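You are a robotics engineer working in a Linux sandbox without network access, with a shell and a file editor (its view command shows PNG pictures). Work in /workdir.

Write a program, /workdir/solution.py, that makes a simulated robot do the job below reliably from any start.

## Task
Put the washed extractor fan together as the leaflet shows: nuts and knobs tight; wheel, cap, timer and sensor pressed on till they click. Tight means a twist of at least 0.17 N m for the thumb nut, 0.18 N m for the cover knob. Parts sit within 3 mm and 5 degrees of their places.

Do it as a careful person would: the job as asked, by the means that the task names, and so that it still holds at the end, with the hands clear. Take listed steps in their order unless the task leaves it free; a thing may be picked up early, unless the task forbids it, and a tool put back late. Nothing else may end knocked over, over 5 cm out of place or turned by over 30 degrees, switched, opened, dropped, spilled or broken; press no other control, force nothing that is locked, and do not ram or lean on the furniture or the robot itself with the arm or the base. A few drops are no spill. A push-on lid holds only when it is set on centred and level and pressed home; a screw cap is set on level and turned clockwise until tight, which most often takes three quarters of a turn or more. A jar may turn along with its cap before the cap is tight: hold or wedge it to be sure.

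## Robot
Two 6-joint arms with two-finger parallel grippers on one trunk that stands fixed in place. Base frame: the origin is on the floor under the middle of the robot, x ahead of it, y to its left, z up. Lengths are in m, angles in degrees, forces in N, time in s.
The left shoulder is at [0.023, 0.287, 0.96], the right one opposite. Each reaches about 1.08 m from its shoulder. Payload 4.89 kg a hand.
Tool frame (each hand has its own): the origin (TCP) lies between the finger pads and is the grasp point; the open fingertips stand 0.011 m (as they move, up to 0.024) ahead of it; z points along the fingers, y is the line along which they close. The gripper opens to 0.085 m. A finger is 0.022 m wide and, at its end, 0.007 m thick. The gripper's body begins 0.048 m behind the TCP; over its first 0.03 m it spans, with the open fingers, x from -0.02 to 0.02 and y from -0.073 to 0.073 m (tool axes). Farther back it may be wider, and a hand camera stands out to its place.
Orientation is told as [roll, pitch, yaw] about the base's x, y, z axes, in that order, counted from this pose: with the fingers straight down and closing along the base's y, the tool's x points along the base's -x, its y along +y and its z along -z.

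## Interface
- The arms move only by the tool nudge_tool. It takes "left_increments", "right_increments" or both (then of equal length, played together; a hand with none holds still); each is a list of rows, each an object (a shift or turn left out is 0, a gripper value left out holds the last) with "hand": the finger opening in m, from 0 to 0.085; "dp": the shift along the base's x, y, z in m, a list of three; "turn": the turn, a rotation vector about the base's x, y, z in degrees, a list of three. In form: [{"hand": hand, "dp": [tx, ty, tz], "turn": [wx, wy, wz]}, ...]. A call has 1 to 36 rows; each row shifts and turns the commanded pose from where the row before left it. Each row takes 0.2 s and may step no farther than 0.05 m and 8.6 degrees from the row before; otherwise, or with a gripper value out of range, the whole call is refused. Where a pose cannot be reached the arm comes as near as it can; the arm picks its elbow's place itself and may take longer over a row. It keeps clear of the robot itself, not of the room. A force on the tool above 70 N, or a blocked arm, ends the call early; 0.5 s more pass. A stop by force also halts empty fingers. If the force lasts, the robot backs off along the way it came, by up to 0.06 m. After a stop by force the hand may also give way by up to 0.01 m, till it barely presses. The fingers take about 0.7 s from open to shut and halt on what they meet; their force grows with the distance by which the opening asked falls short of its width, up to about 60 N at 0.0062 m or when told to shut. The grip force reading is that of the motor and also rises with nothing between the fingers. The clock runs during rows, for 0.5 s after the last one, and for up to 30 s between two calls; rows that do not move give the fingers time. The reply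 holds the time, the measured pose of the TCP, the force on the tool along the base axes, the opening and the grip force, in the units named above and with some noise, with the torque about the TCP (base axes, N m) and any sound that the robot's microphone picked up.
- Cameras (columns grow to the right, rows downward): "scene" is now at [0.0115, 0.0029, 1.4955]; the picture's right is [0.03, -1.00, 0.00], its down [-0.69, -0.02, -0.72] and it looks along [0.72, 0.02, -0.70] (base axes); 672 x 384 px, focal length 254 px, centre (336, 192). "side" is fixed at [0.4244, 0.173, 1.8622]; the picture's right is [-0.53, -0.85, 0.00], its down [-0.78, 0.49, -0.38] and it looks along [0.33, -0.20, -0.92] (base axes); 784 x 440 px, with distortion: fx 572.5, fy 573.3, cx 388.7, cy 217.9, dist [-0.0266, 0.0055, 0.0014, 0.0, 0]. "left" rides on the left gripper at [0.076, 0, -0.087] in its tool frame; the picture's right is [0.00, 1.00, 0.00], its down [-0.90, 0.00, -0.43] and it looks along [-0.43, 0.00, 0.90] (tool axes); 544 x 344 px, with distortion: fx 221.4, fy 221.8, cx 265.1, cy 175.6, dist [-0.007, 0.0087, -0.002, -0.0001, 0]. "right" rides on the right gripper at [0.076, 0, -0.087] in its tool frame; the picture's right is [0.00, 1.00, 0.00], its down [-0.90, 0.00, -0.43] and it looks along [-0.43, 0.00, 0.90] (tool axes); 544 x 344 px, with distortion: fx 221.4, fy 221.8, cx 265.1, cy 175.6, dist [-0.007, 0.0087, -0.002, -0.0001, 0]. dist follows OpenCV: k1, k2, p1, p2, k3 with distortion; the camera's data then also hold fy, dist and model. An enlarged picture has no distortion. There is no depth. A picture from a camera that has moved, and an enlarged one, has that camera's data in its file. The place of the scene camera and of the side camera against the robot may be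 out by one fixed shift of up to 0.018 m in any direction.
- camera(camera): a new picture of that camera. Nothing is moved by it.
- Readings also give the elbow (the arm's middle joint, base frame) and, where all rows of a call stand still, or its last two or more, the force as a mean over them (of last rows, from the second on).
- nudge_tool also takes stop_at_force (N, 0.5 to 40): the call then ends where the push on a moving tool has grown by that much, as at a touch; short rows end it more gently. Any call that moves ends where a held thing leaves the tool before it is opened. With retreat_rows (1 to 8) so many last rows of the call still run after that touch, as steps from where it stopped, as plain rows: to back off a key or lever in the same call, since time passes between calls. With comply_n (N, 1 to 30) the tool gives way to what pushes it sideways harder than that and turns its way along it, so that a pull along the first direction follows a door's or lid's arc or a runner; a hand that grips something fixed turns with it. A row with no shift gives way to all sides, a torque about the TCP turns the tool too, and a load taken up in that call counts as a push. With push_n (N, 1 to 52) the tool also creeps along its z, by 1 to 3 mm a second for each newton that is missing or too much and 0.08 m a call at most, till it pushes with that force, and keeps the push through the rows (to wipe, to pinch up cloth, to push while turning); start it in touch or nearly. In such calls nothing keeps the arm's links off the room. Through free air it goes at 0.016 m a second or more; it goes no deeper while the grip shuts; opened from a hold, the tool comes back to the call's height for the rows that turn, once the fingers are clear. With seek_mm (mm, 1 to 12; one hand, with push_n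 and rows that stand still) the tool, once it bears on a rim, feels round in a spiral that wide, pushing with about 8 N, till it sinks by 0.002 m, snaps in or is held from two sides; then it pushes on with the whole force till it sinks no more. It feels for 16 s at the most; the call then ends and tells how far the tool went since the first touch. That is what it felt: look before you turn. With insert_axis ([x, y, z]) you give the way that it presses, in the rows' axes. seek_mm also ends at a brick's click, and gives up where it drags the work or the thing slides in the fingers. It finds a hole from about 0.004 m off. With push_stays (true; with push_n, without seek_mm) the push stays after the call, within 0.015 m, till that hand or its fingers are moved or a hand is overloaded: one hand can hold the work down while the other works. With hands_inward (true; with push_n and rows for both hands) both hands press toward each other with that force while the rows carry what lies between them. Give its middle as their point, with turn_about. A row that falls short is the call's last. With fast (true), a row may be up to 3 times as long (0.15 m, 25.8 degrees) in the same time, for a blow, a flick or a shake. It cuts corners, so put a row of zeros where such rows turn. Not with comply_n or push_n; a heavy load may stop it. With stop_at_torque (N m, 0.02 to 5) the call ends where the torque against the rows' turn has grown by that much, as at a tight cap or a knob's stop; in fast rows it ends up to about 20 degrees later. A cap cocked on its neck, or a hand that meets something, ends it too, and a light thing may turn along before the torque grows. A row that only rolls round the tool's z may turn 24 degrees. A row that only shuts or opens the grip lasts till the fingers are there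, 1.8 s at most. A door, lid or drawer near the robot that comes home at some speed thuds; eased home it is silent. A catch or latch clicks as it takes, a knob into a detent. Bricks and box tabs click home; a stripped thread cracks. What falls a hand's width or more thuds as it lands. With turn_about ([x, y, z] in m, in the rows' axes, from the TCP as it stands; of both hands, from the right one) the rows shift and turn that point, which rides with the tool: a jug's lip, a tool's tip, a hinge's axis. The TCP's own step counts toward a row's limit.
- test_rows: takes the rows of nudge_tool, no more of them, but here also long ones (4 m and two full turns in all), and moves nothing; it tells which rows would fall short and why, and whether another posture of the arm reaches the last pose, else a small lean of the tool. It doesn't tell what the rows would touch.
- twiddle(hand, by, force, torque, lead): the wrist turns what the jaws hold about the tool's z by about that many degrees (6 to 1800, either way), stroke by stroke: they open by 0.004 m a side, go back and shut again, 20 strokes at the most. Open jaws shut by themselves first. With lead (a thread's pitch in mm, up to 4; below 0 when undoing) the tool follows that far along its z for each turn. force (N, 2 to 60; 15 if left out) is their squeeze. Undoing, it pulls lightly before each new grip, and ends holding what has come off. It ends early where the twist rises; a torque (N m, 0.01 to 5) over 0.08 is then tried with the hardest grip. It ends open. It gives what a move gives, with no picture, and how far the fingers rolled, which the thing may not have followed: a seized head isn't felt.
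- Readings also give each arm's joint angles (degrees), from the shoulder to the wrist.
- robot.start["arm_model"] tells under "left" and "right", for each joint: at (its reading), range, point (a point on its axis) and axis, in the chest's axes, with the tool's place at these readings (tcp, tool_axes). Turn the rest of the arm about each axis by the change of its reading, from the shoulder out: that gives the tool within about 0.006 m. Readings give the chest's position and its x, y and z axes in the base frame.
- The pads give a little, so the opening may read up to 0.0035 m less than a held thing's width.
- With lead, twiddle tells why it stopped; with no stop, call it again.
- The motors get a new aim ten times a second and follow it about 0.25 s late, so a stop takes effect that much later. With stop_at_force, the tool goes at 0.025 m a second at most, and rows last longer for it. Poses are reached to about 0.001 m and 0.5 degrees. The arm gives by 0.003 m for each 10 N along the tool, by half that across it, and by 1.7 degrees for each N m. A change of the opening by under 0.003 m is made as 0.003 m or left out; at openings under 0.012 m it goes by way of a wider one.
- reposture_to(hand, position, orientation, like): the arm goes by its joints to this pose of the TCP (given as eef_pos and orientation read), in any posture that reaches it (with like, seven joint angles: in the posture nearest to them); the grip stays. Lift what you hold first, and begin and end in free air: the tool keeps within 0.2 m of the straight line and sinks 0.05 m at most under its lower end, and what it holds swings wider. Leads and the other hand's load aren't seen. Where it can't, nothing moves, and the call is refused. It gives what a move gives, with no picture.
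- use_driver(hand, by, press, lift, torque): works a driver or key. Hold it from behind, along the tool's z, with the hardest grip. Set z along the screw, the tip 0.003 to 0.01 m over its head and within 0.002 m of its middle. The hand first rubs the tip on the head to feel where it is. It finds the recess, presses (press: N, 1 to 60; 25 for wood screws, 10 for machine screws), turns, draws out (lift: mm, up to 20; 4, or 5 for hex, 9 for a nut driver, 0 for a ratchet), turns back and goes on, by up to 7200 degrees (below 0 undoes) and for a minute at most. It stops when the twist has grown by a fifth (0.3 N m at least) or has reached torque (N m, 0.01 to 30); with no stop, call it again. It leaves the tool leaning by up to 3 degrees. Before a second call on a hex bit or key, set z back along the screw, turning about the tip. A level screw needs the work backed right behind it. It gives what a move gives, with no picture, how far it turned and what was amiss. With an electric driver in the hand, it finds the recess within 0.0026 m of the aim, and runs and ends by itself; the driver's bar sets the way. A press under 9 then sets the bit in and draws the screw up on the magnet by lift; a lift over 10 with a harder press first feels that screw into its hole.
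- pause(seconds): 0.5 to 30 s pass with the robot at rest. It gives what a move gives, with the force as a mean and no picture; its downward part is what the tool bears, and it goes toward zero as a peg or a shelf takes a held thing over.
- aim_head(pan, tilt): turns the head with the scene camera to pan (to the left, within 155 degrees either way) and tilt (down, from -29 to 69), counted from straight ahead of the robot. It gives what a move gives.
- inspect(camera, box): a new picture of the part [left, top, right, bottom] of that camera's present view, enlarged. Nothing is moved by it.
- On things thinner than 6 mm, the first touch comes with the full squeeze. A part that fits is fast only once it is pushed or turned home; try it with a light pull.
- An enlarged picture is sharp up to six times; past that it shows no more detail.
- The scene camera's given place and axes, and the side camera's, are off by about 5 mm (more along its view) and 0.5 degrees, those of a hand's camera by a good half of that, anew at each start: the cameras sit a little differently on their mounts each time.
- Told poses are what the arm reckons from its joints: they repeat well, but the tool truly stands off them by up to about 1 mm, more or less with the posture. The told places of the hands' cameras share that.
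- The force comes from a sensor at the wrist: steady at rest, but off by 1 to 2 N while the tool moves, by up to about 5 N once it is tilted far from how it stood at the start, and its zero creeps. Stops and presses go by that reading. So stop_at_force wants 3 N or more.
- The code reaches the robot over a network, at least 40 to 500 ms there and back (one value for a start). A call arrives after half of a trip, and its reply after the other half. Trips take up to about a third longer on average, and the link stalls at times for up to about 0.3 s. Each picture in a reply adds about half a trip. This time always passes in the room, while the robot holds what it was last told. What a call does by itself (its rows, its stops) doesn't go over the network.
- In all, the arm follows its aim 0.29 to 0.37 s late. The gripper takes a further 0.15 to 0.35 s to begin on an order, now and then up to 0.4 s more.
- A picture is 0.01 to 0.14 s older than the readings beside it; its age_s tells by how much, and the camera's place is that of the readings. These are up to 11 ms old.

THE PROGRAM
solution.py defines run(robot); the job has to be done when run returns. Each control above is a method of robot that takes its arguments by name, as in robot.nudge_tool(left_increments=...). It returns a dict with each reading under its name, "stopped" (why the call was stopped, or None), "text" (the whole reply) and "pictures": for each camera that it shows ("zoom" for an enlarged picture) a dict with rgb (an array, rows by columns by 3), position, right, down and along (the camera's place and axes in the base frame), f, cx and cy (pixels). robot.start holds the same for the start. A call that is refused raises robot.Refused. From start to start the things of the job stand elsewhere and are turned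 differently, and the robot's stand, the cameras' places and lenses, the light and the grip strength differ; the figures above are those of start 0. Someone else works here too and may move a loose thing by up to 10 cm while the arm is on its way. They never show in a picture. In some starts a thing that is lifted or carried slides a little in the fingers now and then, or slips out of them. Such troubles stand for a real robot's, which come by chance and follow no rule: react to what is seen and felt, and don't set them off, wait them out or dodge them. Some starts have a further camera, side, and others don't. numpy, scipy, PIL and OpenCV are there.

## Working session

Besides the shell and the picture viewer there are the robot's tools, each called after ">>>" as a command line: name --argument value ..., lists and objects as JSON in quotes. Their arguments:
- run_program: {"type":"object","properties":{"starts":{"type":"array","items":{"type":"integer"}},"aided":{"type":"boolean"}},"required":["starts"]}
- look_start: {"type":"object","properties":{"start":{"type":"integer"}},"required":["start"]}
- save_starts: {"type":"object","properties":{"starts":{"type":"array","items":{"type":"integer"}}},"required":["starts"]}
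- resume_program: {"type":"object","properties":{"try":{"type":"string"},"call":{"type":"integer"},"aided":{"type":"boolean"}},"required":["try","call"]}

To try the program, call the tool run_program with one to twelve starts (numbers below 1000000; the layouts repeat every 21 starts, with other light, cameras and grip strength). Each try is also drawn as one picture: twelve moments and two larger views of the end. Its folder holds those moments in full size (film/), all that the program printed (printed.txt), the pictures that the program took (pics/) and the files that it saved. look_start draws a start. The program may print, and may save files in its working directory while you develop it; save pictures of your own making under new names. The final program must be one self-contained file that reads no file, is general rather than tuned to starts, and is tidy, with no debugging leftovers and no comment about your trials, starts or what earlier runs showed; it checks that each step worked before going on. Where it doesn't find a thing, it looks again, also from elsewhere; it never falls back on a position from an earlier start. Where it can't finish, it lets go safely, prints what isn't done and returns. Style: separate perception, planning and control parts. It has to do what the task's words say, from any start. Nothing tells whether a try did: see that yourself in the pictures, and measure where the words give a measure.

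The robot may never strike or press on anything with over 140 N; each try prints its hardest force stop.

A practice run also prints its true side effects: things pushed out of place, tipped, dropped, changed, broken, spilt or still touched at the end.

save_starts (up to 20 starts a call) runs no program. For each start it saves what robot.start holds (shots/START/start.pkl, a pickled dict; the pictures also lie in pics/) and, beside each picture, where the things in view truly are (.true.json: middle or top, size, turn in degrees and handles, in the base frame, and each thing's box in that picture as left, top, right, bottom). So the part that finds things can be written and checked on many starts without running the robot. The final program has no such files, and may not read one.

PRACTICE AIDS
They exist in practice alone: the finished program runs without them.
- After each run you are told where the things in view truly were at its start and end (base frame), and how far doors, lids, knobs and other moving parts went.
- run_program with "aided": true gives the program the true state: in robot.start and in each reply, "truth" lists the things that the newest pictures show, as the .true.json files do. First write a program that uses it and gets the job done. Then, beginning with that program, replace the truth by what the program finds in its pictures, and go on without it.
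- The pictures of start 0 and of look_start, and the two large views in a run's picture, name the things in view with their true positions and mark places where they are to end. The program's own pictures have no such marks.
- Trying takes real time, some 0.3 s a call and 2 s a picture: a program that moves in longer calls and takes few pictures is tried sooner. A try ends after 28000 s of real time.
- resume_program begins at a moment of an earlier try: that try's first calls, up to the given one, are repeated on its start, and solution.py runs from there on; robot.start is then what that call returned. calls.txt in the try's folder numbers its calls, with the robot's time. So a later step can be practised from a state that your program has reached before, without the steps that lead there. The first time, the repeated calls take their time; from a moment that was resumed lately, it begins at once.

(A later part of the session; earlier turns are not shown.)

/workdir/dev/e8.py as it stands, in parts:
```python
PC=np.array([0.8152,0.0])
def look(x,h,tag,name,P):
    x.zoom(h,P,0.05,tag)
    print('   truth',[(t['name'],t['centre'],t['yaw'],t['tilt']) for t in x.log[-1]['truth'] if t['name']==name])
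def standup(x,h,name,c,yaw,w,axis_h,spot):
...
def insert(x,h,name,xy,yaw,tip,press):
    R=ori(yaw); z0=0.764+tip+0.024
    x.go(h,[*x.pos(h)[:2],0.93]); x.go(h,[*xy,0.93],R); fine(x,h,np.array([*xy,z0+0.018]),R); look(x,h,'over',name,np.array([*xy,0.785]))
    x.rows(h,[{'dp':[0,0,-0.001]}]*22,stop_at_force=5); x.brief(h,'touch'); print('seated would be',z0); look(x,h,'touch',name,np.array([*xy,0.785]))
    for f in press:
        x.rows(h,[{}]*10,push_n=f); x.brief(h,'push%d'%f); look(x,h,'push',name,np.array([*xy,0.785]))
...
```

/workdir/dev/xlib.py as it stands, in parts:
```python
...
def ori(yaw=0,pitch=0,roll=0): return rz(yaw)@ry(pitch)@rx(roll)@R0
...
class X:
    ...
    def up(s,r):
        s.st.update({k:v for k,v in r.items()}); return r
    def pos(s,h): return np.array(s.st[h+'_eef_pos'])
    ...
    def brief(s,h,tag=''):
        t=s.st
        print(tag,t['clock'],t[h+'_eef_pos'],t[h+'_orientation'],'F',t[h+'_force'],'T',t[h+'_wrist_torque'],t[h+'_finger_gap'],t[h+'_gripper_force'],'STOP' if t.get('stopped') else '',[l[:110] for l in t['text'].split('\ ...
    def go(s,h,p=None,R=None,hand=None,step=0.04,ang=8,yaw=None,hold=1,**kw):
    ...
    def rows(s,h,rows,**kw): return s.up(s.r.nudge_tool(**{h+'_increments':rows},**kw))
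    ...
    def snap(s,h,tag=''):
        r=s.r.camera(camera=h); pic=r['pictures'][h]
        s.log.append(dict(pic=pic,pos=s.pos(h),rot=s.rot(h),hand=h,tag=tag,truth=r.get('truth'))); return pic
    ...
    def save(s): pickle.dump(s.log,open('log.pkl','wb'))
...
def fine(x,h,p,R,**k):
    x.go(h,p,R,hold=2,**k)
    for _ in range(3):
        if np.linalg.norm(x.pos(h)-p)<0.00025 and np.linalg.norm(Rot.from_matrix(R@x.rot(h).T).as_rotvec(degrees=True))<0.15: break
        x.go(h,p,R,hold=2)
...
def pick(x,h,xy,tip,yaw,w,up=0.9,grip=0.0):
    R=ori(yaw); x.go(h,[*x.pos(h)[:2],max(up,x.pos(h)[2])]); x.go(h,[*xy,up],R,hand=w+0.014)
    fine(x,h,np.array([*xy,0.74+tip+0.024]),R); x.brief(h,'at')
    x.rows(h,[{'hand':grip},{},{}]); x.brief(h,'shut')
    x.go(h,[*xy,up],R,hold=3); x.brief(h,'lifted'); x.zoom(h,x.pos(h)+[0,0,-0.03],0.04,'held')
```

View /tmp/a.jpg

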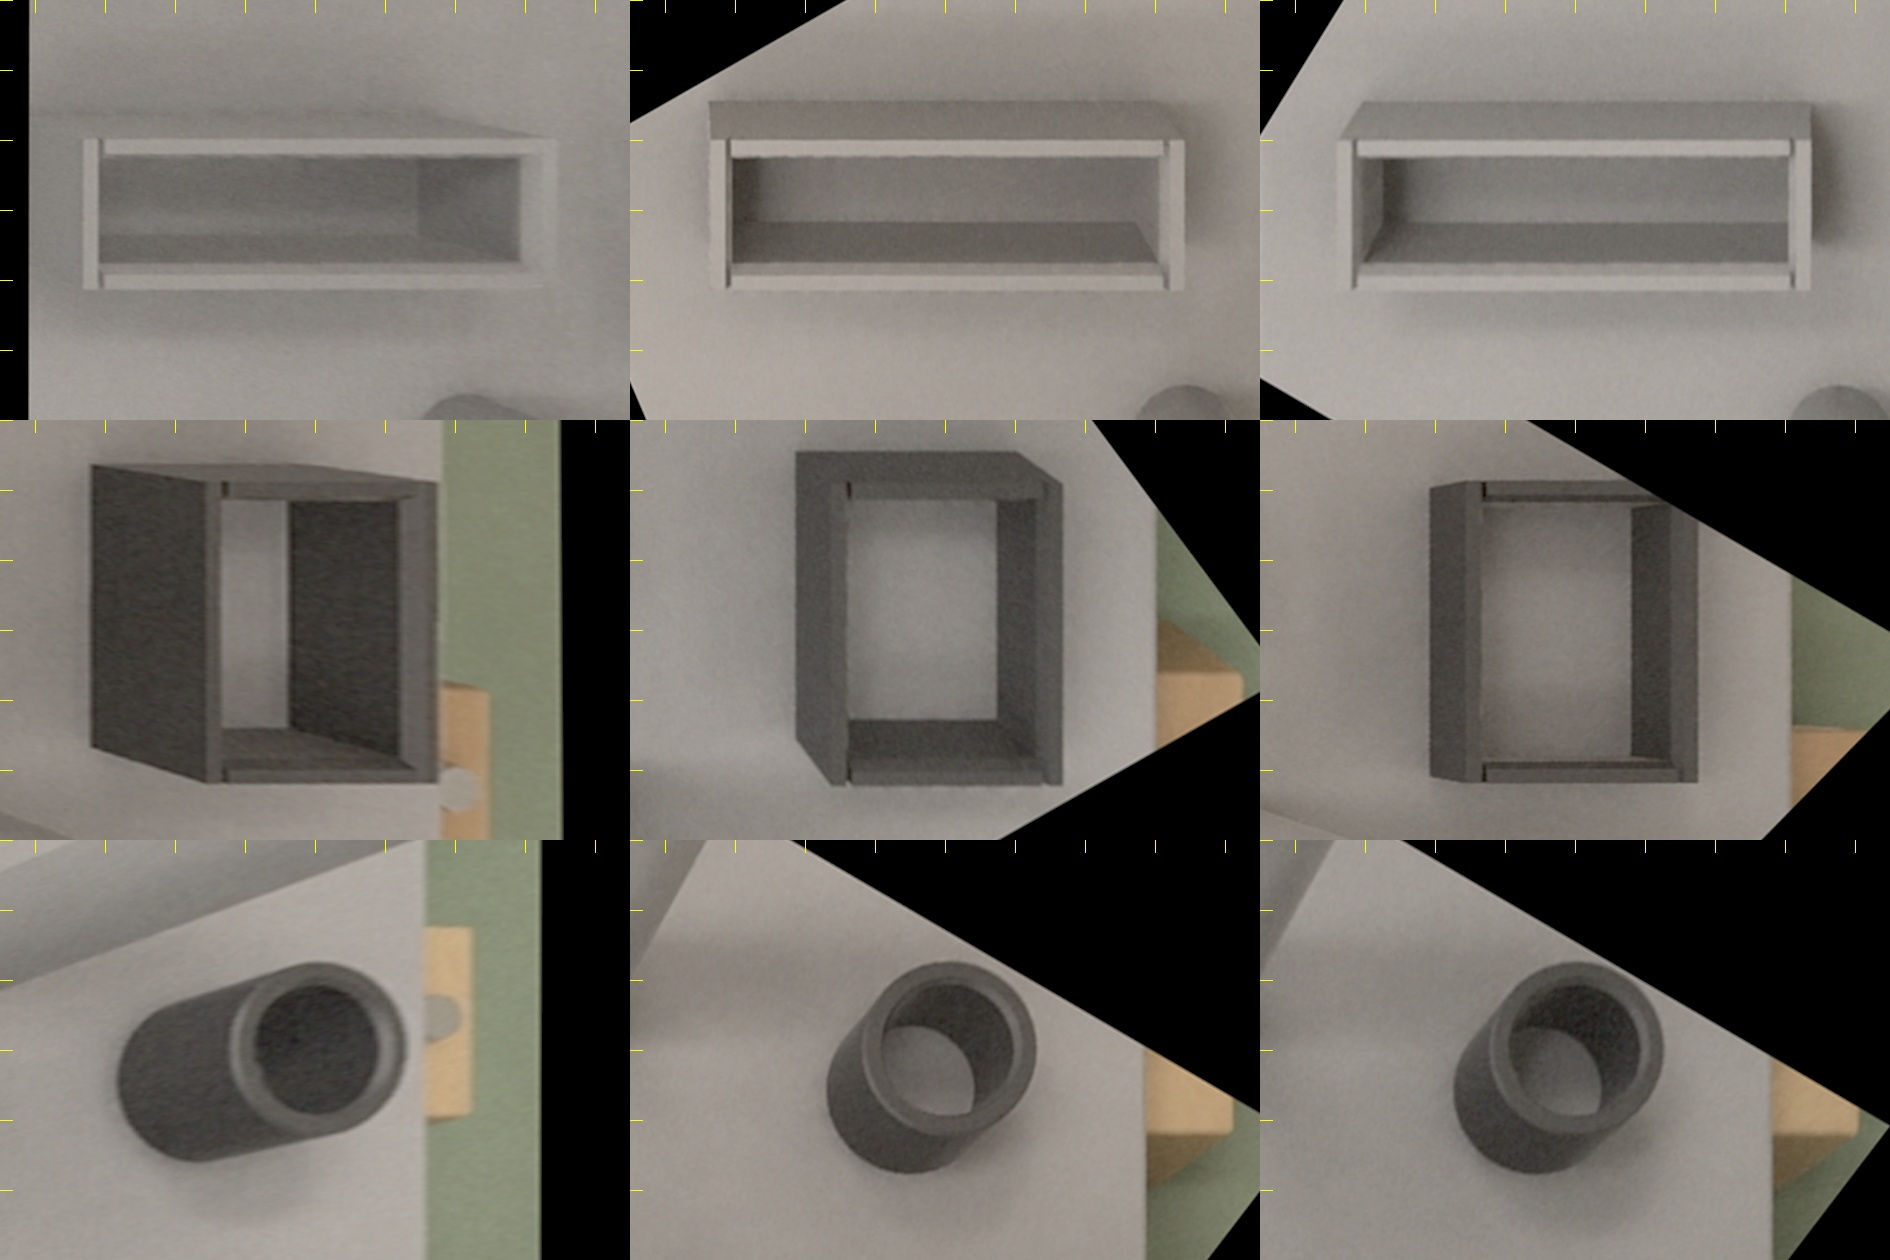

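```bash
cd /workdir; python3 - <<'E'
s=open('dev/e8.py').read().split('def run(robot)')[0]
s+='''
def tippress(x,h,name,xy,yaw,top,gap,forces):
    R=ori(yaw); x.go(h,[*xy,top+0.024+0.02],R,hold=2); x.rows(h,[{'hand':gap},{},{},{}])
    fine(x,h,np.array([*xy,top+0.024+0.008]),R)
    x.rows(h,[{'dp':[0,0,-0.001]}]*12,stop_at_force=4); x.brief(h,'tiptouch'); print('seated would be',top+0.024)
    for f in forces:
        x.rows(h,[{}]*8,push_n=f); x.brief(h,'push%d'%f); look(x,h,'push',name,np.array([*xy,0.785]))
    x.go(h,x.pos(h)+[0,0,0.008],hold=2); x.rows(h,[{'dp':[0,0,-0.001]}]*12,stop_at_force=4); x.brief(h,'tiptouch')
    x.go(h,x.pos(h)+[0,0,0.12],hold=2)
def run(robot):
    x=X(robot); h='right'
    x.go('left',[0.55,0.3,1.08])
    t=standup(x,h,'humidity sensor',(0.669,-0.359),5,0.018,0.009,(0.64,0.0))
    x.go(h,[0.6,-0.1,1.0]); x.go(h,[0.6,-0.3,1.0],ori(0))
    h='left'
    pick(x,h,t['centre'][:2],0.020,20,0.018)
    insert(x,h,'humidity sensor',PC+[0.0522,0.0779],20,0.020,(8,))
    x.rows(h,[{'hand':0.03},{},{}]); look(x,h,'end','humidity sensor',np.array([0.867,0.078,0.78]))
    tippress(x,h,'humidity sensor',PC+[0.0522,0.0779],20,0.798,0.0,(10,20,30,40,52))
    x.go(h,[0.7,0.3,1.0]); h='right'
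    pick(x,h,(0.651,-0.225),0.012,0,0.022); x.go(h,[0.68,-0.42,0.9]); x.go(h,[0.68,-0.42,0.777]); x.rows(h,[{'hand':0.035},{},{}]); x.go(h,[0.68,-0.42,0.95])
    t=standup(x,h,'timer module',(0.662,-0.13),-24,0.036,0.013,(0.68,-0.25))
    yaw=(t['yaw']+90)%180-90
    pick(x,h,t['centre'][:2],0.020,yaw,0.026)
    insert(x,h,'timer module',PC+[0.0498,-0.0601],90,0.020,(8,))
    x.rows(h,[{'hand':0.04},{},{}]); look(x,h,'end','timer module',np.array([0.867,-0.06,0.78]))
    x.go(h,x.pos(h)+[0,0,0.03])
    tippress(x,h,'timer module',PC+[0.0498,-0.0601],0,0.798,0.014,(10,20,30,40,52))
    x.go(h,[0.6,-0.3,1.05]); h='left'
    pick(x,h,(0.875,0.325),0.102,43,0.013,up=0.95)
    x.go(h,[0.82,0.3,1.008],ori(90)); fine(x,h,np.array([*PC,1.008]),ori(89.85)); x.brief(h,'over'); x.snap(h,'over')
    x.rows(h,[{'dp':[0,0,-0.004]}]*32,stop_at_force=5); x.brief(h,'cover down'); print('seated would be',0.764+0.102+0.024); x.snap(h,'down')
    look(x,h,'cover','fan cover',np.array([0.815,-0.092,0.865]))
    x.rows(h,[{'hand':0.03},{},{}]); x.go(h,x.pos(h)+[0,0,0.06],hold=2); look(x,h,'cover','fan cover',np.array([0.815,-0.092,0.865]))
    x.go(h,[0.703,0.245,0.97])
    pick(x,h,(0.703,0.245),0.006,160+15-180,0.029,up=0.93)
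    P=PC+[0.0002,0.092]
    x.go(h,[*P,0.93],ori(60)); fine(x,h,np.array([*P,0.914]),ori(60)); look(x,h,'knob','cover knob',np.array([*P,0.875]))
    x.rows(h,[{'dp':[0,0,-0.001]}]*22,stop_at_force=4); x.brief(h,'knob down'); look(x,h,'knob','cover knob',np.array([*P,0.875]))
    x.save()
'''
open('dev/e9.py','w').write(s)
E
cat dev/xlib.py dev/e9.py > solution.py
```

```text
(no output)
```

>>> run_program --starts '[0]' --aided true

```text
start 0: the program ran to its end; ended at 299 s after 180 calls; force stops 0; side effects: fan knob is still touched; picture: runs/011_start0/film.png
truly, at the start (base frame, m): fan motor middle [0.851, -0.19, 0.784], turned -162.0 degrees; filter cassette middle [0.786, -0.395, 0.765], turned -123.0 degrees; fan cover middle [0.875, 0.325, 0.798], turned 43.0 degrees; thumb nut middle [0.777, -0.188, 0.746], turned 57.0 degrees; thumb nut middle [0.909, -0.283, 0.746], turned -103.0 degrees; blower wheel middle [0.651, -0.225, 0.756], turned 5.0 degrees; shaft cap middle [0.809, -0.313, 0.746], turned -147.0 degrees; timer module middle [0.662, -0.13, 0.753], turned 66.0 degrees; humidity sensor middle [0.669, -0.359, 0.749], turned 5.0 degrees; cover knob middle [0.688, 0.341, 0.75], turned -52.0 degrees; cover knob middle [0.703, 0.245, 0.75], turned 160.0 degrees
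truly, at the end (base frame, m): fan motor middle [0.851, -0.19, 0.784], turned -162.0 degrees; filter cassette middle [0.786, -0.395, 0.765], turned -123.0 degrees; fan cover middle [0.815, -0.001, 0.822], turned 90.0 degrees; thumb nut middle [0.777, -0.188, 0.746], turned 57.0 degrees; thumb nut middle [0.909, -0.283, 0.746], turned -103.0 degrees; blower wheel middle [0.681, -0.42, 0.756], turned 6.0 degrees; shaft cap middle [0.809, -0.313, 0.746], turned -147.0 degrees; timer module middle [0.865, -0.058, 0.791], turned 90.0 degrees; humidity sensor middle [0.867, 0.078, 0.781], turned -174.0 degrees; cover knob middle [0.688, 0.341, 0.75], turned -52.0 degrees; cover knob middle [0.815, 0.092, 0.879], turned -135.0 degrees; leaflet middle [1.097, -0.123, 0.873], turned -85.0 degrees
8649, -0.0624, 0.8302] [-0.1, -0.2, 0.1] F [-1.0, -3.9, 19.0] T [-0.24, 0.04, 0.02] 0.0143 2.4  []
   truth [('timer module', [0.865, -0.057, 0.786], 90.0, 18)]
push30 217.7 [0.8649, -0.06, 0.8267] [0.4, 0.0, 0.1] F [-5.3, 0.2, 24.4] T [0.05, 0.01, -0.01] 0.0132 2.2  []
   truth [('timer module', [0.865, -0.057, 0.786], 90.0, 17)]
push40 220.4 [0.8647, -0.0599, 0.8265] [0.6, -0.2, 0.1] F [-5.6, -0.7, 39.7] T [0.08, 0.22, 0.02] 0.0136 5.1  []
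   truth [('timer module', [0.865, -0.057, 0.786], 90.0, 17)]
push52 223.2 [0.8647, -0.0597, 0.8263] [0.6, -0.3, 0.2] F [-9.1, -2.3, 53.2] T [0.06, 0.35, 0.03] 0.0143 8.7  []
   truth [('timer module', [0.865, -0.057, 0.786], 90.0, 18)]
tiptouch 226.3 [0.8647, -0.0599, 0.827] [0.6, -0.3, 0.0] F [-0.8, 1.1, 3.7] T [0.0, -0.04, 0.01] 0.0123 0.1 STOP ['stopped in row 4 (right hand): the force on the tool changed by as much as was asked; the commanded pose now l']
at 241.4 [0.8757, 0.3251, 0.8662] [0.0, 0.1, 43.1] F [-0.7, -0.3, -1.3] T [0.06, -0.09, 0.01] 0.0268 0.0  []
shut 243.5 [0.8757, 0.3251, 0.8661] [-0.1, 0.0, 43.1] F [0.3, -0.4, 0.6] T [-0.03, 0.19, 0.05] 0.0128 60.0  []
lifted 245.5 [0.8751, 0.325, 0.9498] [0.0, 0.1, 43.1] F [0.3, -0.4, -4.8] T [0.09, 0.05, 0.0] 0.0128 59.6  []
over 255.2 [0.8152, -0.0001, 1.0084] [0.0, 0.4, 90.3] F [0.0, 0.2, -4.2] T [0.01, 0.01, 0.0] 0.0128 59.7  []
cover down 262.7 [0.8154, -0.0007, 0.8898] [-0.1, 0.1, 90.2] F [-0.1, 0.0, -2.2] T [0.0, -0.06, 0.02] 0.0128 59.8 STOP ['stopped in row 32 (left hand): the force on the tool changed by as much as was asked; the commanded pose now l']
seated would be 0.89
   truth [('fan cover', [0.815, -0.001, 0.823], 90.0, 0)]
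   truth [('fan cover', [0.815, -0.001, 0.822], 90.0, 0)]
at 280.5 [0.7025, 0.2452, 0.7697] [0.2, 0.0, -5.0] F [0.0, -0.7, -0.9] T [0.12, 0.01, 0.01] 0.0431 0.1  []
shut 282.6 [0.7025, 0.2452, 0.7698] [0.2, 0.0, -5.0] F [0.3, -0.7, -0.9] T [0.12, 0.04, 0.0] 0.0297 59.2  []
lifted 285.1 [0.7031, 0.2452, 0.9298] [-0.3, -0.1, -5.0] F [-0.4, 0.1, -1.2] T [0.0, -0.05, -0.01] 0.0297 59.6  []
   truth [('cover knob', [0.688, 0.341, 0.75], -52.0, 0), ('cover knob', [0.815, 0.093, 0.895], -135.0, 1)]
knob down 298.9 [0.8148, 0.0915, 0.8986] [-0.2, 0.1, 60.5] F [0.4, -0.4, -0.3] T [0.02, 0.08, 0.01] 0.0297 60.3 STOP ['stopped in row 19 (left hand): the force on the tool changed by as much as was asked; the commanded pose now l']
   truth [('cover knob', [0.688, 0.341, 0.75], -52.0, 0), ('cover knob', [0.815, 0.092, 0.879], -135.0, 0)]
```

```bash
cd /workdir; sed -e "s/'stops so far[^']*',\? \?//" -e "s/'stopped in row[^']*'//" runs/011_start0/printed.txt | cut -c1-200; tail -3 runs/011_start0/calls.txt
```

```text
at 12.6 [0.6837, -0.3583, 0.7673] [0.4, 45.0, 5.6] F [0.2, -0.7, -0.9] T [0.07, 0.11, -0.03] 0.0284 0.0  []
shut 14.5 [0.6837, -0.3583, 0.7674] [0.4, 45.0, 5.6] F [0.4, -0.7, -1.4] T [0.06, 0.2, -0.04] 0.018 59.5  []
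   truth [('humidity sensor', [0.667, -0.359, 0.882], -82.0, 90)]
   truth [('humidity sensor', [0.64, -0.001, 0.886], -175.0, 1)]
down 29.3 [0.622, -0.002, 0.772] [-0.3, -45.2, 5.1] F [-0.2, 1.3, 1.6] T [-0.09, 0.07, -0.19] 0.018 59.1 STOP []
expected [ 0.6218207  -0.00159048  0.77119239]
   truth [('humidity sensor', [0.64, -0.001, 0.757], -175.0, 0)]
at 47.9 [0.6402, -0.0005, 0.784] [-0.1, -0.1, 20.1] F [-0.2, 0.0, -1.4] T [0.03, -0.02, 0.0] 0.0323 0.1  []
shut 49.9 [0.6404, -0.0007, 0.7835] [-0.1, -0.1, 20.1] F [0.0, -0.2, -0.9] T [0.05, 0.01, 0.01] 0.0176 59.8  []
lifted 52.0 [0.6396, -0.0009, 0.9] [0.3, 0.0, 20.1] F [0.4, 0.2, -2.2] T [-0.02, 0.08, -0.01] 0.0176 60.2  []
   truth [('humidity sensor', [0.867, 0.079, 0.8], -175.0, 0)]
touch 67.6 [0.8672, 0.0783, 0.8087] [-0.1, 0.0, 20.1] F [0.7, 0.2, 0.4] T [-0.02, 0.09, 0.01] 0.0176 60.0 STOP []
seated would be 0.808
   truth [('humidity sensor', [0.867, 0.078, 0.782], -175.0, 0)]
push8 70.8 [0.8672, 0.078, 0.8086] [-0.2, -0.2, 20.1] F [0.8, 0.4, 8.1] T [0.02, 0.08, 0.01] 0.0176 59.3  []
   truth [('humidity sensor', [0.867, 0.078, 0.782], -175.0, 0)]
   truth [('humidity sensor', [0.867, 0.078, 0.782], -175.0, 0)]
tiptouch 85.7 [0.8676, 0.0775, 0.8234] [0.2, -0.3, 20.1] F [0.1, 0.0, -0.6] T [0.02, 0.04, 0.0] 0.0 44.1 STOP []
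seated would be 0.8220000000000001
push10 88.1 [0.868, 0.0771, 0.8232] [0.2, -0.1, 20.1] F [-1.8, 0.7, 11.1] T [0.07, 0.14, 0.0] 0.0 49.6  []
   truth [('humidity sensor', [0.867, 0.078, 0.782], -175.0, 1)]
push20 90.8 [0.8681, 0.0772, 0.823] [0.1, -0.1, 20.0] F [-3.7, 0.0, 19.8] T [0.03, 0.2, 0.0] 0.0 49.5  []
   truth [('humidity sensor', [0.867, 0.078, 0.782], -175.0, 1)]
push30 93.5 [0.868, 0.0777, 0.8218] [0.2, -0.2, 20.0] F [-7.9, 2.5, 29.4] T [0.09, 0.17, 0.01] 0.0 50.4  ['heard: snap']
   truth [('humidity sensor', [0.867, 0.078, 0.781], -175.0, 0)]
push40 96.2 [0.8681, 0.0776, 0.8218] [0.1, -0.3, 20.0] F [-10.6, 3.7, 39.7] T [0.11, 0.26, 0.0] 0.0 50.1  []
   truth [('humidity sensor', [0.867, 0.078, 0.781], -174.0, 0)]
push52 99.0 [0.8682, 0.0776, 0.8217] [0.1, -0.4, 20.0] F [-14.0, 4.9, 51.6] T [0.15, 0.37, 0.01] 0.0 49.3  []
   truth [('humidity sensor', [0.867, 0.078, 0.781], -174.0, 0)]
tiptouch 102.0 [0.8682, 0.0776, 0.822] [0.1, -0.2, 19.9] F [-1.4, -0.3, 2.7] T [0.11, 0.01, -0.01] 0.0 50.2 STOP []
at 116.2 [0.651, -0.2248, 0.7761] [0.2, 0.0, 0.0] F [-0.7, 0.1, 0.8] T [0.0, -0.09, 0.01] 0.0361 0.2  []
shut 118.2 [0.651, -0.2248, 0.7761] [0.1, 0.0, 0.0] F [-0.4, 0.2, 0.6] T [-0.02, -0.05, 0.02] 0.022 59.9  []
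lifted 120.5 [0.6508, -0.2255, 0.9] [-0.3, 0.2, 0.0] F [-0.4, -0.1, -0.4] T [0.02, -0.05, 0.0] 0.022 60.2  []
at 139.0 [0.6754, -0.1361, 0.7675] [0.2, 45.1, -23.9] F [-0.1, -0.6, -1.0] T [0.11, 0.07, -0.01] 0.0464 0.1  []
shut 141.1 [0.6754, -0.1361, 0.7677] [0.2, 45.1, -23.8] F [-0.3, -0.9, -0.9] T [0.15, 0.07, -0.05] 0.0361 59.4  []
   truth [('timer module', [0.661, -0.13, 0.885], 66.0, 90)]
   truth [('timer module', [0.68, -0.25, 0.885], 66.0, 0)]
down 156.1 [0.6669, -0.244, 0.7715] [0.1, -45.1, -24.2] F [-0.1, 1.4, 1.7] T [-0.04, 0.08, -0.17] 0.0361 59.9 STOP []
expected [ 0.66698313 -0.24420452  0.77119239]
   truth [('timer module', [0.68, -0.25, 0.757], 66.0, 0)]
at 171.2 [0.6799, -0.2494, 0.7844] [0.2, -0.3, 66.0] F [-0.2, 0.2, 0.2] T [-0.02, -0.03, 0.01] 0.0405 0.0  []
shut 173.3 [0.6799, -0.2493, 0.7846] [-0.1, -0.5, 66.0] F [0.0, 0.0, 1.1] T [0.01, -0.07, 0.01] 0.026 59.9  []
lifted 175.3 [0.6801, -0.2504, 0.9003] [0.0, 0.1, 66.0] F [-0.5, 0.0, -0.6] T [-0.01, -0.04, -0.01] 0.026 60.1  []
   truth [('timer module', [0.864, -0.062, 0.798], 90.0, 1)]
touch 188.6 [0.8646, -0.0608, 0.8207] [-0.1, 0.0, 89.8] F [-0.3, 0.5, 0.8] T [-0.12, -0.08, 0.01] 0.026 60.0 STOP []
seated would be 0.808
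   truth [('timer module', [0.864, -0.062, 0.793], 90.0, 1)]
push8 191.8 [0.8645, -0.0606, 0.8206] [-0.2, 0.2, 89.8] F [-1.4, 0.6, 6.4] T [-0.25, -0.1, -0.03] 0.026 59.4  []
   truth [('timer module', [0.864, -0.062, 0.793], 90.0, 1)]
   truth [('timer module', [0.865, -0.059, 0.786], 90.0, 21)]
tiptouch 209.1 [0.8654, -0.0608, 0.8319] [-0.2, -0.2, 0.1] F [-0.3, 1.3, 2.8] T [-0.06, -0.05, 0.0] 0.0136 0.2 STOP []
seated would be 0.8220000000000001
push10 211.5 [0.8646, -0.061, 0.8315] [0.2, -0.2, 0.1] F [1.0, -0.2, 9.4] T [-0.11, -0.04, 0.0] 0.0136 0.4  []
   truth [('timer module', [0.865, -0.057, 0.786], 90.0, 20)]
push20 214.3 [0.8649, -0.0624, 0.8302] [-0.1, -0.2, 0.1] F [-1.0, -3.9, 19.0] T [-0.24, 0.04, 0.02] 0.0143 2.4  []
   truth [('timer module', [0.865, -0.057, 0.786], 90.0, 18)]
push30 217.7 [0.8649, -0.06, 0.8267] [0.4, 0.0, 0.1] F [-5.3, 0.2, 24.4] T [0.05, 0.01, -0.01] 0.0132 2.2  []
   truth [('timer module', [0.865, -0.057, 0.786], 90.0, 17)]
push40 220.4 [0.8647, -0.0599, 0.8265] [0.6, -0.2, 0.1] F [-5.6, -0.7, 39.7] T [0.08, 0.22, 0.02] 0.0136 5.1  []
   truth [('timer module', [0.865, -0.057, 0.786], 90.0, 17)]
push52 223.2 [0.8647, -0.0597, 0.8263] [0.6, -0.3, 0.2] F [-9.1, -2.3, 53.2] T [0.06, 0.35, 0.03] 0.0143 8.7  []
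   truth [('timer module', [0.865, -0.057, 0.786], 90.0, 18)]
tiptouch 226.3 [0.8647, -0.0599, 0.827] [0.6, -0.3, 0.0] F [-0.8, 1.1, 3.7] T [0.0, -0.04, 0.01] 0.0123 0.1 STOP []
at 241.4 [0.8757, 0.3251, 0.8662] [0.0, 0.1, 43.1] F [-0.7, -0.3, -1.3] T [0.06, -0.09, 0.01] 0.0268 0.0  []
shut 243.5 [0.8757, 0.3251, 0.8661] [-0.1, 0.0, 43.1] F [0.3, -0.4, 0.6] T [-0.03, 0.19, 0.05] 0.0128 60.0  []
lifted 245.5 [0.8751, 0.325, 0.9498] [0.0, 0.1, 43.1] F [0.3, -0.4, -4.8] T [0.09, 0.05, 0.0] 0.0128 59.6  []
over 255.2 [0.8152, -0.0001, 1.0084] [0.0, 0.4, 90.3] F [0.0, 0.2, -4.2] T [0.01, 0.01, 0.0] 0.0128 59.7  []
cover down 262.7 [0.8154, -0.0007, 0.8898] [-0.1, 0.1, 90.2] F [-0.1, 0.0, -2.2] T [0.0, -0.06, 0.02] 0.0128 59.8 STOP []
seated would be 0.89
   truth [('fan cover', [0.815, -0.001, 0.823], 90.0, 0)]
   truth [('fan cover', [0.815, -0.001, 0.822], 90.0, 0)]
at 280.5 [0.7025, 0.2452, 0.7697] [0.2, 0.0, -5.0] F [0.0, -0.7, -0.9] T [0.12, 0.01, 0.01] 0.0431 0.1  []
shut 282.6 [0.7025, 0.2452, 0.7698] [0.2, 0.0, -5.0] F [0.3, -0.7, -0.9] T [0.12, 0.04, 0.0] 0.0297 59.2  []
lifted 285.1 [0.7031, 0.2452, 0.9298] [-0.3, -0.1, -5.0] F [-0.4, 0.1, -1.2] T [0.0, -0.05, -0.01] 0.0297 59.6  []
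   truth [('cover knob', [0.688, 0.341, 0.75], -52.0, 0), ('cover knob', [0.815, 0.093, 0.895], -135.0, 1)]
knob down 298.9 [0.8148, 0.0915, 0.8986] [-0.2, 0.1, 60.5] F [0.4, -0.4, -0.3] T [0.02, 0.08, 0.01] 0.0297 60.3 STOP []
   truth [('cover knob', [0.688, 0.341, 0.75], -52.0, 0), ('cover knob', [0.815, 0.092, 0.879], -135.0, 0)]
178 294.1 s inspect
179 298.9 s nudge_tool
180 299.1 s inspect
```

```bash
cd /workdir; cat > dev/e10.py <<'E'
def ky(x):
    r=x.r.inspect(camera='left',box=[220,190,310,260])
    return [(t['yaw'],t['centre'][2]) for t in r['truth'] if t['name']=='cover knob' and t['centre'][0]>0.8]
def sh(x,tag,n=0):
    t=x.st; txt=[l[:150] for l in t['text'].split('\n') if not l.startswith(('left','right','chest','head','clock','stopped in'))]; st=t['stopped']
    T=[t['left_wrist_torque'][2]]
    for k in range(n): T.append(x.up(x.r.pause(seconds=1.0))['left_wrist_torque'][2])
    print(tag,t['left_eef_pos'],t['left_orientation'][2],t['left_force'],T,t['left_finger_gap'],t['left_gripper_force'],'STOP' if st else '',txt,ky(x))
def run(robot):
    x=X(robot); h='left'; x.up(robot.pause(seconds=0.5))
    for k in range(14):
        r=x.rows(h,[{'hand':0.0283},{},{},{}]+[{'turn':[0,0,-24],'dp':[0,0,-0.001/15]}]*7+[{}],stop_at_torque=0.12); sh(x,'stroke')
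        st=r['stopped']
        x.rows(h,[{'hand':0.038},{},{},{}]); y=ky(x)[0][0]; yaw=45+(y+15-45)%30
        x.go(h,[0.8152,0.0918,x.pos(h)[2]],ori(yaw),hold=2)
        if st: break
    for rep in range(2):
        x.rows(h,[{'hand':0.0},{},{},{}]); sh(x,'hard',1)
        for k in range(14):
            x.rows(h,[{'turn':[0,0,-4]},{},{}]); sh(x,'4deg',1)
        x.rows(h,[{'hand':0.038},{},{},{}]); y=ky(x)[0][0]; yaw=45+(y+15-45)%30
        x.go(h,[0.8152,0.0918,x.pos(h)[2]],ori(yaw),hold=2); sh(x,'open',1)
E
cat dev/xlib.py dev/e10.py > solution.py
```

```text
(no output)
```

>>> resume_program --try "011_start0" --call 179 --aided true

```text
start 0: the program ran to its end; ended at 498 s after 171 calls; force stops 0; side effects: none; picture: runs/012_start0/film.png
truly, at the start (base frame, m): fan motor middle [0.851, -0.19, 0.784], turned -162.0 degrees; filter cassette middle [0.786, -0.395, 0.765], turned -123.0 degrees; fan cover middle [0.875, 0.325, 0.798], turned 43.0 degrees; thumb nut middle [0.777, -0.188, 0.746], turned 57.0 degrees; thumb nut middle [0.909, -0.283, 0.746], turned -103.0 degrees; blower wheel middle [0.651, -0.225, 0.756], turned 5.0 degrees; shaft cap middle [0.809, -0.313, 0.746], turned -147.0 degrees; timer module middle [0.662, -0.13, 0.753], turned 66.0 degrees; humidity sensor middle [0.669, -0.359, 0.749], turned 5.0 degrees; cover knob middle [0.688, 0.341, 0.75], turned -52.0 degrees; cover knob middle [0.703, 0.245, 0.75], turned 160.0 degrees
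truly, at the end (base frame, m): fan motor middle [0.851, -0.19, 0.784], turned -162.0 degrees; filter cassette middle [0.786, -0.395, 0.765], turned -123.0 degrees; fan cover middle [0.815, -0.001, 0.822], turned 90.0 degrees; thumb nut middle [0.777, -0.188, 0.746], turned 57.0 degrees; thumb nut middle [0.909, -0.283, 0.746], turned -103.0 degrees; blower wheel middle [0.681, -0.42, 0.756], turned 6.0 degrees; shaft cap middle [0.809, -0.313, 0.746], turned -147.0 degrees; timer module middle [0.865, -0.058, 0.791], turned 90.0 degrees; humidity sensor middle [0.867, 0.078, 0.781], turned -174.0 degrees; cover knob middle [0.688, 0.341, 0.75], turned -52.0 degrees; cover knob middle [0.815, 0.092, 0.879], turned 64.0 degrees; leaflet middle [1.097, -0.123, 0.873], turned -85.0 degrees
59.3  [] [(63.0, 0.879)]
4deg [0.8168, 0.0901, 0.9004] 169.0 [2.5, 16.7, 0.0] [-0.04, -0.03] 0.0299 59.6  [] [(63.0, 0.879)]
4deg [0.8168, 0.0899, 0.9003] 168.7 [2.1, 19.1, -0.1] [0.0, -0.04] 0.0299 59.8  [] [(63.0, 0.879)]
4deg [0.8167, 0.0899, 0.9003] 168.7 [2.7, 18.7, -0.3] [-0.02, -0.01] 0.0299 59.6  [] [(63.0, 0.879)]
4deg [0.8167, 0.0899, 0.9002] 168.7 [1.2, 20.1, -1.0] [-0.07, -0.04] 0.0299 59.5  [] [(63.0, 0.879)]
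4deg [0.8166, 0.0899, 0.9001] 168.4 [4.4, 19.0, -1.2] [-0.02, -0.07] 0.0299 59.7  [] [(63.0, 0.879)]
4deg [0.8165, 0.0899, 0.9001] 168.4 [4.0, 22.0, -0.3] [-0.03, -0.04] 0.0299 59.8  [] [(63.0, 0.879)]
4deg [0.8164, 0.0897, 0.9] 168.2 [3.5, 26.4, -1.6] [-0.03, -0.03] 0.0299 59.7  [] [(62.0, 0.879)]
4deg [0.8164, 0.0897, 0.9] 168.2 [3.5, 27.1, -1.1] [-0.03, -0.09] 0.0299 59.4  [] [(62.0, 0.879)]
open [0.8164, 0.0899, 0.9] 168.2 [0.7, 0.8, -1.6] [0.0, 0.0] 0.0385 0.1  [] [(63.0, 0.879)]
hard [0.8164, 0.0899, 0.9002] 168.2 [0.0, 0.8, -1.0] [0.0, -0.03] 0.0299 59.8  [] [(62.0, 0.879)]
4deg [0.8164, 0.0899, 0.9002] 168.2 [0.7, 1.6, -0.9] [-0.03, 0.0] 0.0299 59.7  [] [(63.0, 0.879)]
4deg [0.8164, 0.0899, 0.9002] 168.2 [0.8, -0.2, -1.3] [-0.04, -0.01] 0.0299 59.7  [] [(63.0, 0.879)]
4deg [0.8164, 0.0899, 0.9002] 168.2 [0.9, 3.3, 0.1] [0.01, 0.01] 0.0299 59.3  [] [(62.0, 0.879)]
4deg [0.8164, 0.0899, 0.9002] 168.2 [0.3, -1.0, -0.8] [-0.01, -0.03] 0.0299 59.4  [] [(62.0, 0.879)]
4deg [0.8165, 0.0899, 0.9002] 168.2 [0.9, 3.0, -0.2] [0.0, 0.01] 0.0299 59.5  [] [(63.0, 0.879)]
4deg [0.8165, 0.0899, 0.9002] 168.2 [0.7, 0.8, -0.2] [-0.01, -0.02] 0.0299 60.1  [] [(63.0, 0.879)]
4deg [0.8165, 0.0899, 0.9002] 168.2 [1.1, -1.4, -1.1] [-0.03, -0.01] 0.0299 59.3  [] [(62.0, 0.879)]
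4deg [0.8165, 0.0899, 0.9002] 168.2 [0.5, -0.6, -1.3] [-0.02, -0.02] 0.0299 60.1  [] [(62.0, 0.879)]
4deg [0.8165, 0.0899, 0.9002] 168.2 [0.6, 3.2, -0.6] [-0.01, 0.01] 0.0299 60.0  [] [(62.0, 0.879)]
4deg [0.8165, 0.0899, 0.9003] 168.2 [1.8, 0.5, -0.9] [-0.01, -0.03] 0.0299 59.5  [] [(62.0, 0.879)]
4deg [0.8165, 0.09, 0.9003] 168.2 [1.0, -1.6, -0.8] [-0.04, -0.01] 0.0299 59.6  [] [(62.0, 0.879)]
4deg [0.8165, 0.0899, 0.9003] 168.2 [0.7, 0.8, -0.6] [0.0, -0.01] 0.0299 59.5  [] [(63.0, 0.879)]
4deg [0.8166, 0.0899, 0.9003] 168.2 [2.0, 1.0, 0.4] [-0.01, -0.02] 0.0299 60.0  [] [(63.0, 0.879)]
4deg [0.8167, 0.0899, 0.9003] 168.2 [3.0, 1.1, -0.6] [-0.03, 0.01] 0.0299 59.7  [] [(64.0, 0.879)]
open [0.8167, 0.0899, 0.9003] 168.2 [0.3, -0.2, -1.1] [0.0, 0.0] 0.0385 0.1  [] [(64.0, 0.879)]
```

```bash
cd /workdir; cut -c1-200 runs/012_start0/printed.txt | head -30
```

```text
stroke [0.8152, 0.0921, 0.8981] -108.0 [-0.8, 2.4, -0.4] [0.03] 0.0293 5.7  [] [(59.0, 0.879)]
stroke [0.8152, 0.092, 0.8981] 170.6 [2.7, 5.5, -1.1] [-0.04] 0.0297 7.9  [] [(59.0, 0.879)]
stroke [0.8153, 0.0916, 0.8982] 170.1 [2.4, 5.5, -1.4] [-0.02] 0.0297 6.4  [] [(59.0, 0.879)]
stroke [0.8155, 0.0917, 0.8983] 170.1 [2.6, 5.1, -1.0] [-0.03] 0.0297 6.4  [] [(59.0, 0.879)]
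stroke [0.8156, 0.0914, 0.8985] 170.0 [2.3, 4.3, -1.0] [-0.04] 0.0299 17.5  [] [(59.0, 0.879)]
stroke [0.8158, 0.0914, 0.8989] 170.0 [2.9, 4.2, -1.4] [-0.05] 0.0297 7.7  [] [(59.0, 0.879)]
stroke [0.816, 0.0911, 0.8993] 170.0 [2.7, 3.9, -1.1] [-0.04] 0.0297 6.5  [] [(60.0, 0.879)]
stroke [0.8164, 0.0911, 0.8994] 170.0 [3.2, 4.2, -1.1] [-0.04] 0.0299 16.7  [] [(60.0, 0.879)]
stroke [0.8164, 0.091, 0.8996] 170.0 [2.9, 4.8, -0.9] [-0.03] 0.0299 8.3  [] [(60.0, 0.879)]
stroke [0.8164, 0.0908, 0.9] 169.6 [2.0, 4.7, -1.2] [0.01] 0.0299 15.8  [] [(60.0, 0.879)]
stroke [0.8165, 0.0907, 0.9001] 169.4 [1.8, 5.6, -1.3] [-0.05] 0.0299 15.9  [] [(60.0, 0.879)]
stroke [0.8165, 0.0907, 0.9004] 169.4 [2.2, 5.5, -0.3] [-0.05] 0.0299 17.2  [] [(61.0, 0.879)]
stroke [0.8167, 0.0906, 0.9005] 169.4 [2.5, 5.4, -1.6] [-0.04] 0.0299 17.1  [] [(61.0, 0.879)]
stroke [0.8169, 0.0905, 0.9007] 169.3 [1.9, 5.1, -1.9] [-0.05] 0.0297 7.0  [] [(62.0, 0.879)]
hard [0.8171, 0.0904, 0.9009] 169.2 [3.1, 1.7, -1.1] [-0.03, -0.04] 0.0297 60.2  [] [(62.0, 0.879)]
4deg [0.8172, 0.0903, 0.9009] 169.2 [3.1, 3.6, -0.8] [-0.04, -0.04] 0.0297 59.4  [] [(63.0, 0.879)]
4deg [0.8173, 0.0903, 0.901] 169.2 [3.1, 3.8, -1.0] [-0.05, -0.04] 0.0297 60.0  [] [(63.0, 0.879)]
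4deg [0.8172, 0.0903, 0.901] 169.3 [4.3, 5.0, -1.2] [-0.04, -0.04] 0.0297 59.1  [] [(63.0, 0.879)]
4deg [0.8171, 0.0902, 0.9008] 168.8 [4.5, 11.6, -0.7] [-0.01, -0.02] 0.0297 59.8  [] [(63.0, 0.879)]
4deg [0.817, 0.0903, 0.9007] 168.9 [4.2, 7.6, -0.2] [-0.06, -0.05] 0.0297 60.1  [] [(63.0, 0.879)]
4deg [0.8169, 0.0903, 0.9006] 168.9 [3.2, 10.3, -0.3] [-0.02, -0.04] 0.0297 59.3  [] [(63.0, 0.879)]
4deg [0.8168, 0.0901, 0.9004] 169.0 [2.5, 16.7, 0.0] [-0.04, -0.03] 0.0299 59.6  [] [(63.0, 0.879)]
4deg [0.8168, 0.0899, 0.9003] 168.7 [2.1, 19.1, -0.1] [0.0, -0.04] 0.0299 59.8  [] [(63.0, 0.879)]
4deg [0.8167, 0.0899, 0.9003] 168.7 [2.7, 18.7, -0.3] [-0.02, -0.01] 0.0299 59.6  [] [(63.0, 0.879)]
4deg [0.8167, 0.0899, 0.9002] 168.7 [1.2, 20.1, -1.0] [-0.07, -0.04] 0.0299 59.5  [] [(63.0, 0.879)]
4deg [0.8166, 0.0899, 0.9001] 168.4 [4.4, 19.0, -1.2] [-0.02, -0.07] 0.0299 59.7  [] [(63.0, 0.879)]
4deg [0.8165, 0.0899, 0.9001] 168.4 [4.0, 22.0, -0.3] [-0.03, -0.04] 0.0299 59.8  [] [(63.0, 0.879)]
4deg [0.8164, 0.0897, 0.9] 168.2 [3.5, 26.4, -1.6] [-0.03, -0.03] 0.0299 59.7  [] [(62.0, 0.879)]
4deg [0.8164, 0.0897, 0.9] 168.2 [3.5, 27.1, -1.1] [-0.03, -0.09] 0.0299 59.4  [] [(62.0, 0.879)]
open [0.8164, 0.0899, 0.9] 168.2 [0.7, 0.8, -1.6] [0.0, 0.0] 0.0385 0.1  [] [(63.0, 0.879)]
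```

```bash
cd /workdir; python3 - <<'E'
s=open('dev/e10.py').read()
s=s.replace("x.rows(h,[{'hand':0.038},{},{},{}]); y=ky(x)[0][0]; yaw=45+(y+15-45)%30\n        x.go(h,[0.8152,0.0918,x.pos(h)[2]],ori(yaw),hold=2)\n        if st","x.rows(h,[{'hand':0.038},{},{},{}]); x.rows(h,[{'turn':[0,0,(45-x.st['left_orientation'][2])/8]}]*8); y=ky(x)[0][0]; yaw=45+(y+15-45)%30\n        x.go(h,[0.8152,0.0918,x.pos(h)[2]],ori(yaw),hold=2)\n        if st").replace('0.0283','0.0275')
open('dev/e10.py','w').write(s)
E
cat dev/xlib.py dev/e10.py > solution.py
```

```text
(no output)
```

>>> resume_program --try "011_start0" --call 179 --aided true

```text
start 0: the program ran to its end; ended at 566 s after 179 calls; force stops 0; side effects: none; picture: runs/013_start0/film.png
truly, at the start (base frame, m): fan motor middle [0.851, -0.19, 0.784], turned -162.0 degrees; filter cassette middle [0.786, -0.395, 0.765], turned -123.0 degrees; fan cover middle [0.875, 0.325, 0.798], turned 43.0 degrees; thumb nut middle [0.777, -0.188, 0.746], turned 57.0 degrees; thumb nut middle [0.909, -0.283, 0.746], turned -103.0 degrees; blower wheel middle [0.651, -0.225, 0.756], turned 5.0 degrees; shaft cap middle [0.809, -0.313, 0.746], turned -147.0 degrees; timer module middle [0.662, -0.13, 0.753], turned 66.0 degrees; humidity sensor middle [0.669, -0.359, 0.749], turned 5.0 degrees; cover knob middle [0.688, 0.341, 0.75], turned -52.0 degrees; cover knob middle [0.703, 0.245, 0.75], turned 160.0 degrees
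truly, at the end (base frame, m): fan motor middle [0.851, -0.19, 0.784], turned -162.0 degrees; filter cassette middle [0.786, -0.395, 0.765], turned -123.0 degrees; fan cover middle [0.815, -0.001, 0.822], turned 90.0 degrees; thumb nut middle [0.777, -0.188, 0.746], turned 57.0 degrees; thumb nut middle [0.909, -0.283, 0.746], turned -103.0 degrees; blower wheel middle [0.681, -0.42, 0.756], turned 6.0 degrees; shaft cap middle [0.809, -0.313, 0.746], turned -147.0 degrees; timer module middle [0.865, -0.058, 0.791], turned 90.0 degrees; humidity sensor middle [0.867, 0.078, 0.781], turned -174.0 degrees; cover knob middle [0.688, 0.341, 0.75], turned -52.0 degrees; cover knob middle [0.815, 0.092, 0.873], turned -171.0 degrees; leaflet middle [1.097, -0.123, 0.873], turned -85.0 degrees
(-158.0, 0.873)]
4deg [0.8152, 0.0922, 0.8887] 29.5 [-0.7, 1.6, -1.3] [0.66, 0.4] 0.0293 60.1  [] [(-161.0, 0.873)]
4deg [0.8153, 0.0923, 0.8885] 25.5 [-1.4, 0.5, -3.7] [0.35, 0.35] 0.0297 58.8  [] [(-163.0, 0.873)]
4deg [0.8155, 0.0923, 0.8884] 21.5 [0.0, 0.6, -5.1] [0.64, 0.08] 0.0297 60.0  [] [(-164.0, 0.873)]
4deg [0.8155, 0.0923, 0.8884] 17.5 [3.0, 0.2, -4.3] [0.49, 0.29] 0.0299 59.6  [] [(-164.0, 0.873)]
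4deg [0.8149, 0.0921, 0.8884] 13.4 [-0.9, 0.6, -2.7] [0.32, 0.27] 0.0299 59.8  [] [(-165.0, 0.873)]
4deg [0.8151, 0.0922, 0.8884] 9.1 [1.3, 0.3, -5.3] [0.17, -0.16] 0.0297 59.4  [] [(-165.0, 0.873)]
4deg [0.8153, 0.0922, 0.8884] 5.0 [0.4, -0.3, -4.7] [0.03, -0.15] 0.0293 59.5  [] [(-165.0, 0.873)]
4deg [0.8155, 0.0922, 0.8886] 1.3 [1.2, -0.7, -5.9] [0.3, -0.01] 0.0293 59.7  [] [(-165.0, 0.873)]
open [0.815, 0.0919, 0.8898] 59.9 [1.1, 0.0, -0.8] [0.01, 0.01] 0.0381 0.0  [] [(-165.0, 0.873)]
hard [0.8149, 0.0919, 0.8899] 59.9 [-0.8, 0.7, 0.4] [0.02, 0.02] 0.0297 59.8  [] [(-165.0, 0.873)]
4deg [0.815, 0.0921, 0.8898] 56.3 [1.8, -0.1, -0.9] [0.5, 0.29] 0.0297 60.3  [] [(-165.0, 0.873)]
4deg [0.815, 0.0921, 0.8897] 52.2 [3.1, -0.9, -0.5] [0.66, 0.23] 0.0297 59.3  [] [(-166.0, 0.873)]
4deg [0.8151, 0.0922, 0.8895] 48.3 [1.7, -0.7, 0.0] [0.57, 0.21] 0.0297 60.1  [] [(-167.0, 0.873)]
4deg [0.8152, 0.0922, 0.8894] 44.4 [1.6, -0.6, -0.9] [0.33, 0.18] 0.0299 59.7  [] [(-167.0, 0.873)]
4deg [0.8155, 0.0922, 0.8894] 40.1 [1.1, -0.9, -1.4] [0.38, 0.18] 0.0299 59.9  [] [(-168.0, 0.873)]
4deg [0.8156, 0.0922, 0.889] 35.9 [0.9, -0.3, -3.0] [-0.01, -0.02] 0.0297 59.3  [] [(-168.0, 0.873)]
4deg [0.8158, 0.0923, 0.8889] 31.9 [0.7, 1.2, -3.4] [0.16, -0.24] 0.0297 60.1  [] [(-168.0, 0.873)]
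4deg [0.8152, 0.0921, 0.8889] 28.0 [1.7, -0.7, -4.2] [0.29, 0.07] 0.0293 59.5  [] [(-168.0, 0.873)]
4deg [0.8155, 0.0922, 0.889] 24.2 [-0.4, 1.9, -1.1] [0.45, 0.26] 0.0293 59.5  [] [(-168.0, 0.873)]
4deg [0.8157, 0.0922, 0.8889] 20.5 [0.6, -0.3, -1.5] [0.83, 0.43] 0.0297 60.1  [] [(-169.0, 0.873)]
4deg [0.8157, 0.0925, 0.8886] 16.3 [0.3, 0.4, -2.9] [0.48, 0.21] 0.0297 59.8  [] [(-170.0, 0.873)]
4deg [0.8152, 0.0923, 0.8885] 12.3 [-1.3, 0.9, -1.5] [0.57, 0.32] 0.0299 59.8  [] [(-171.0, 0.873)]
4deg [0.8155, 0.0923, 0.8884] 8.2 [0.1, 0.6, -1.7] [0.45, 0.21] 0.0299 59.6  [] [(-171.0, 0.873)]
4deg [0.815, 0.0919, 0.8886] 4.3 [0.4, -0.1, -5.9] [0.34, -0.04] 0.0297 60.2  [] [(-171.0, 0.873)]
open [0.8152, 0.0921, 0.8897] 53.7 [0.5, 0.1, -1.8] [-0.02, -0.01] 0.0385 0.0  [] [(-171.0, 0.873)]
```

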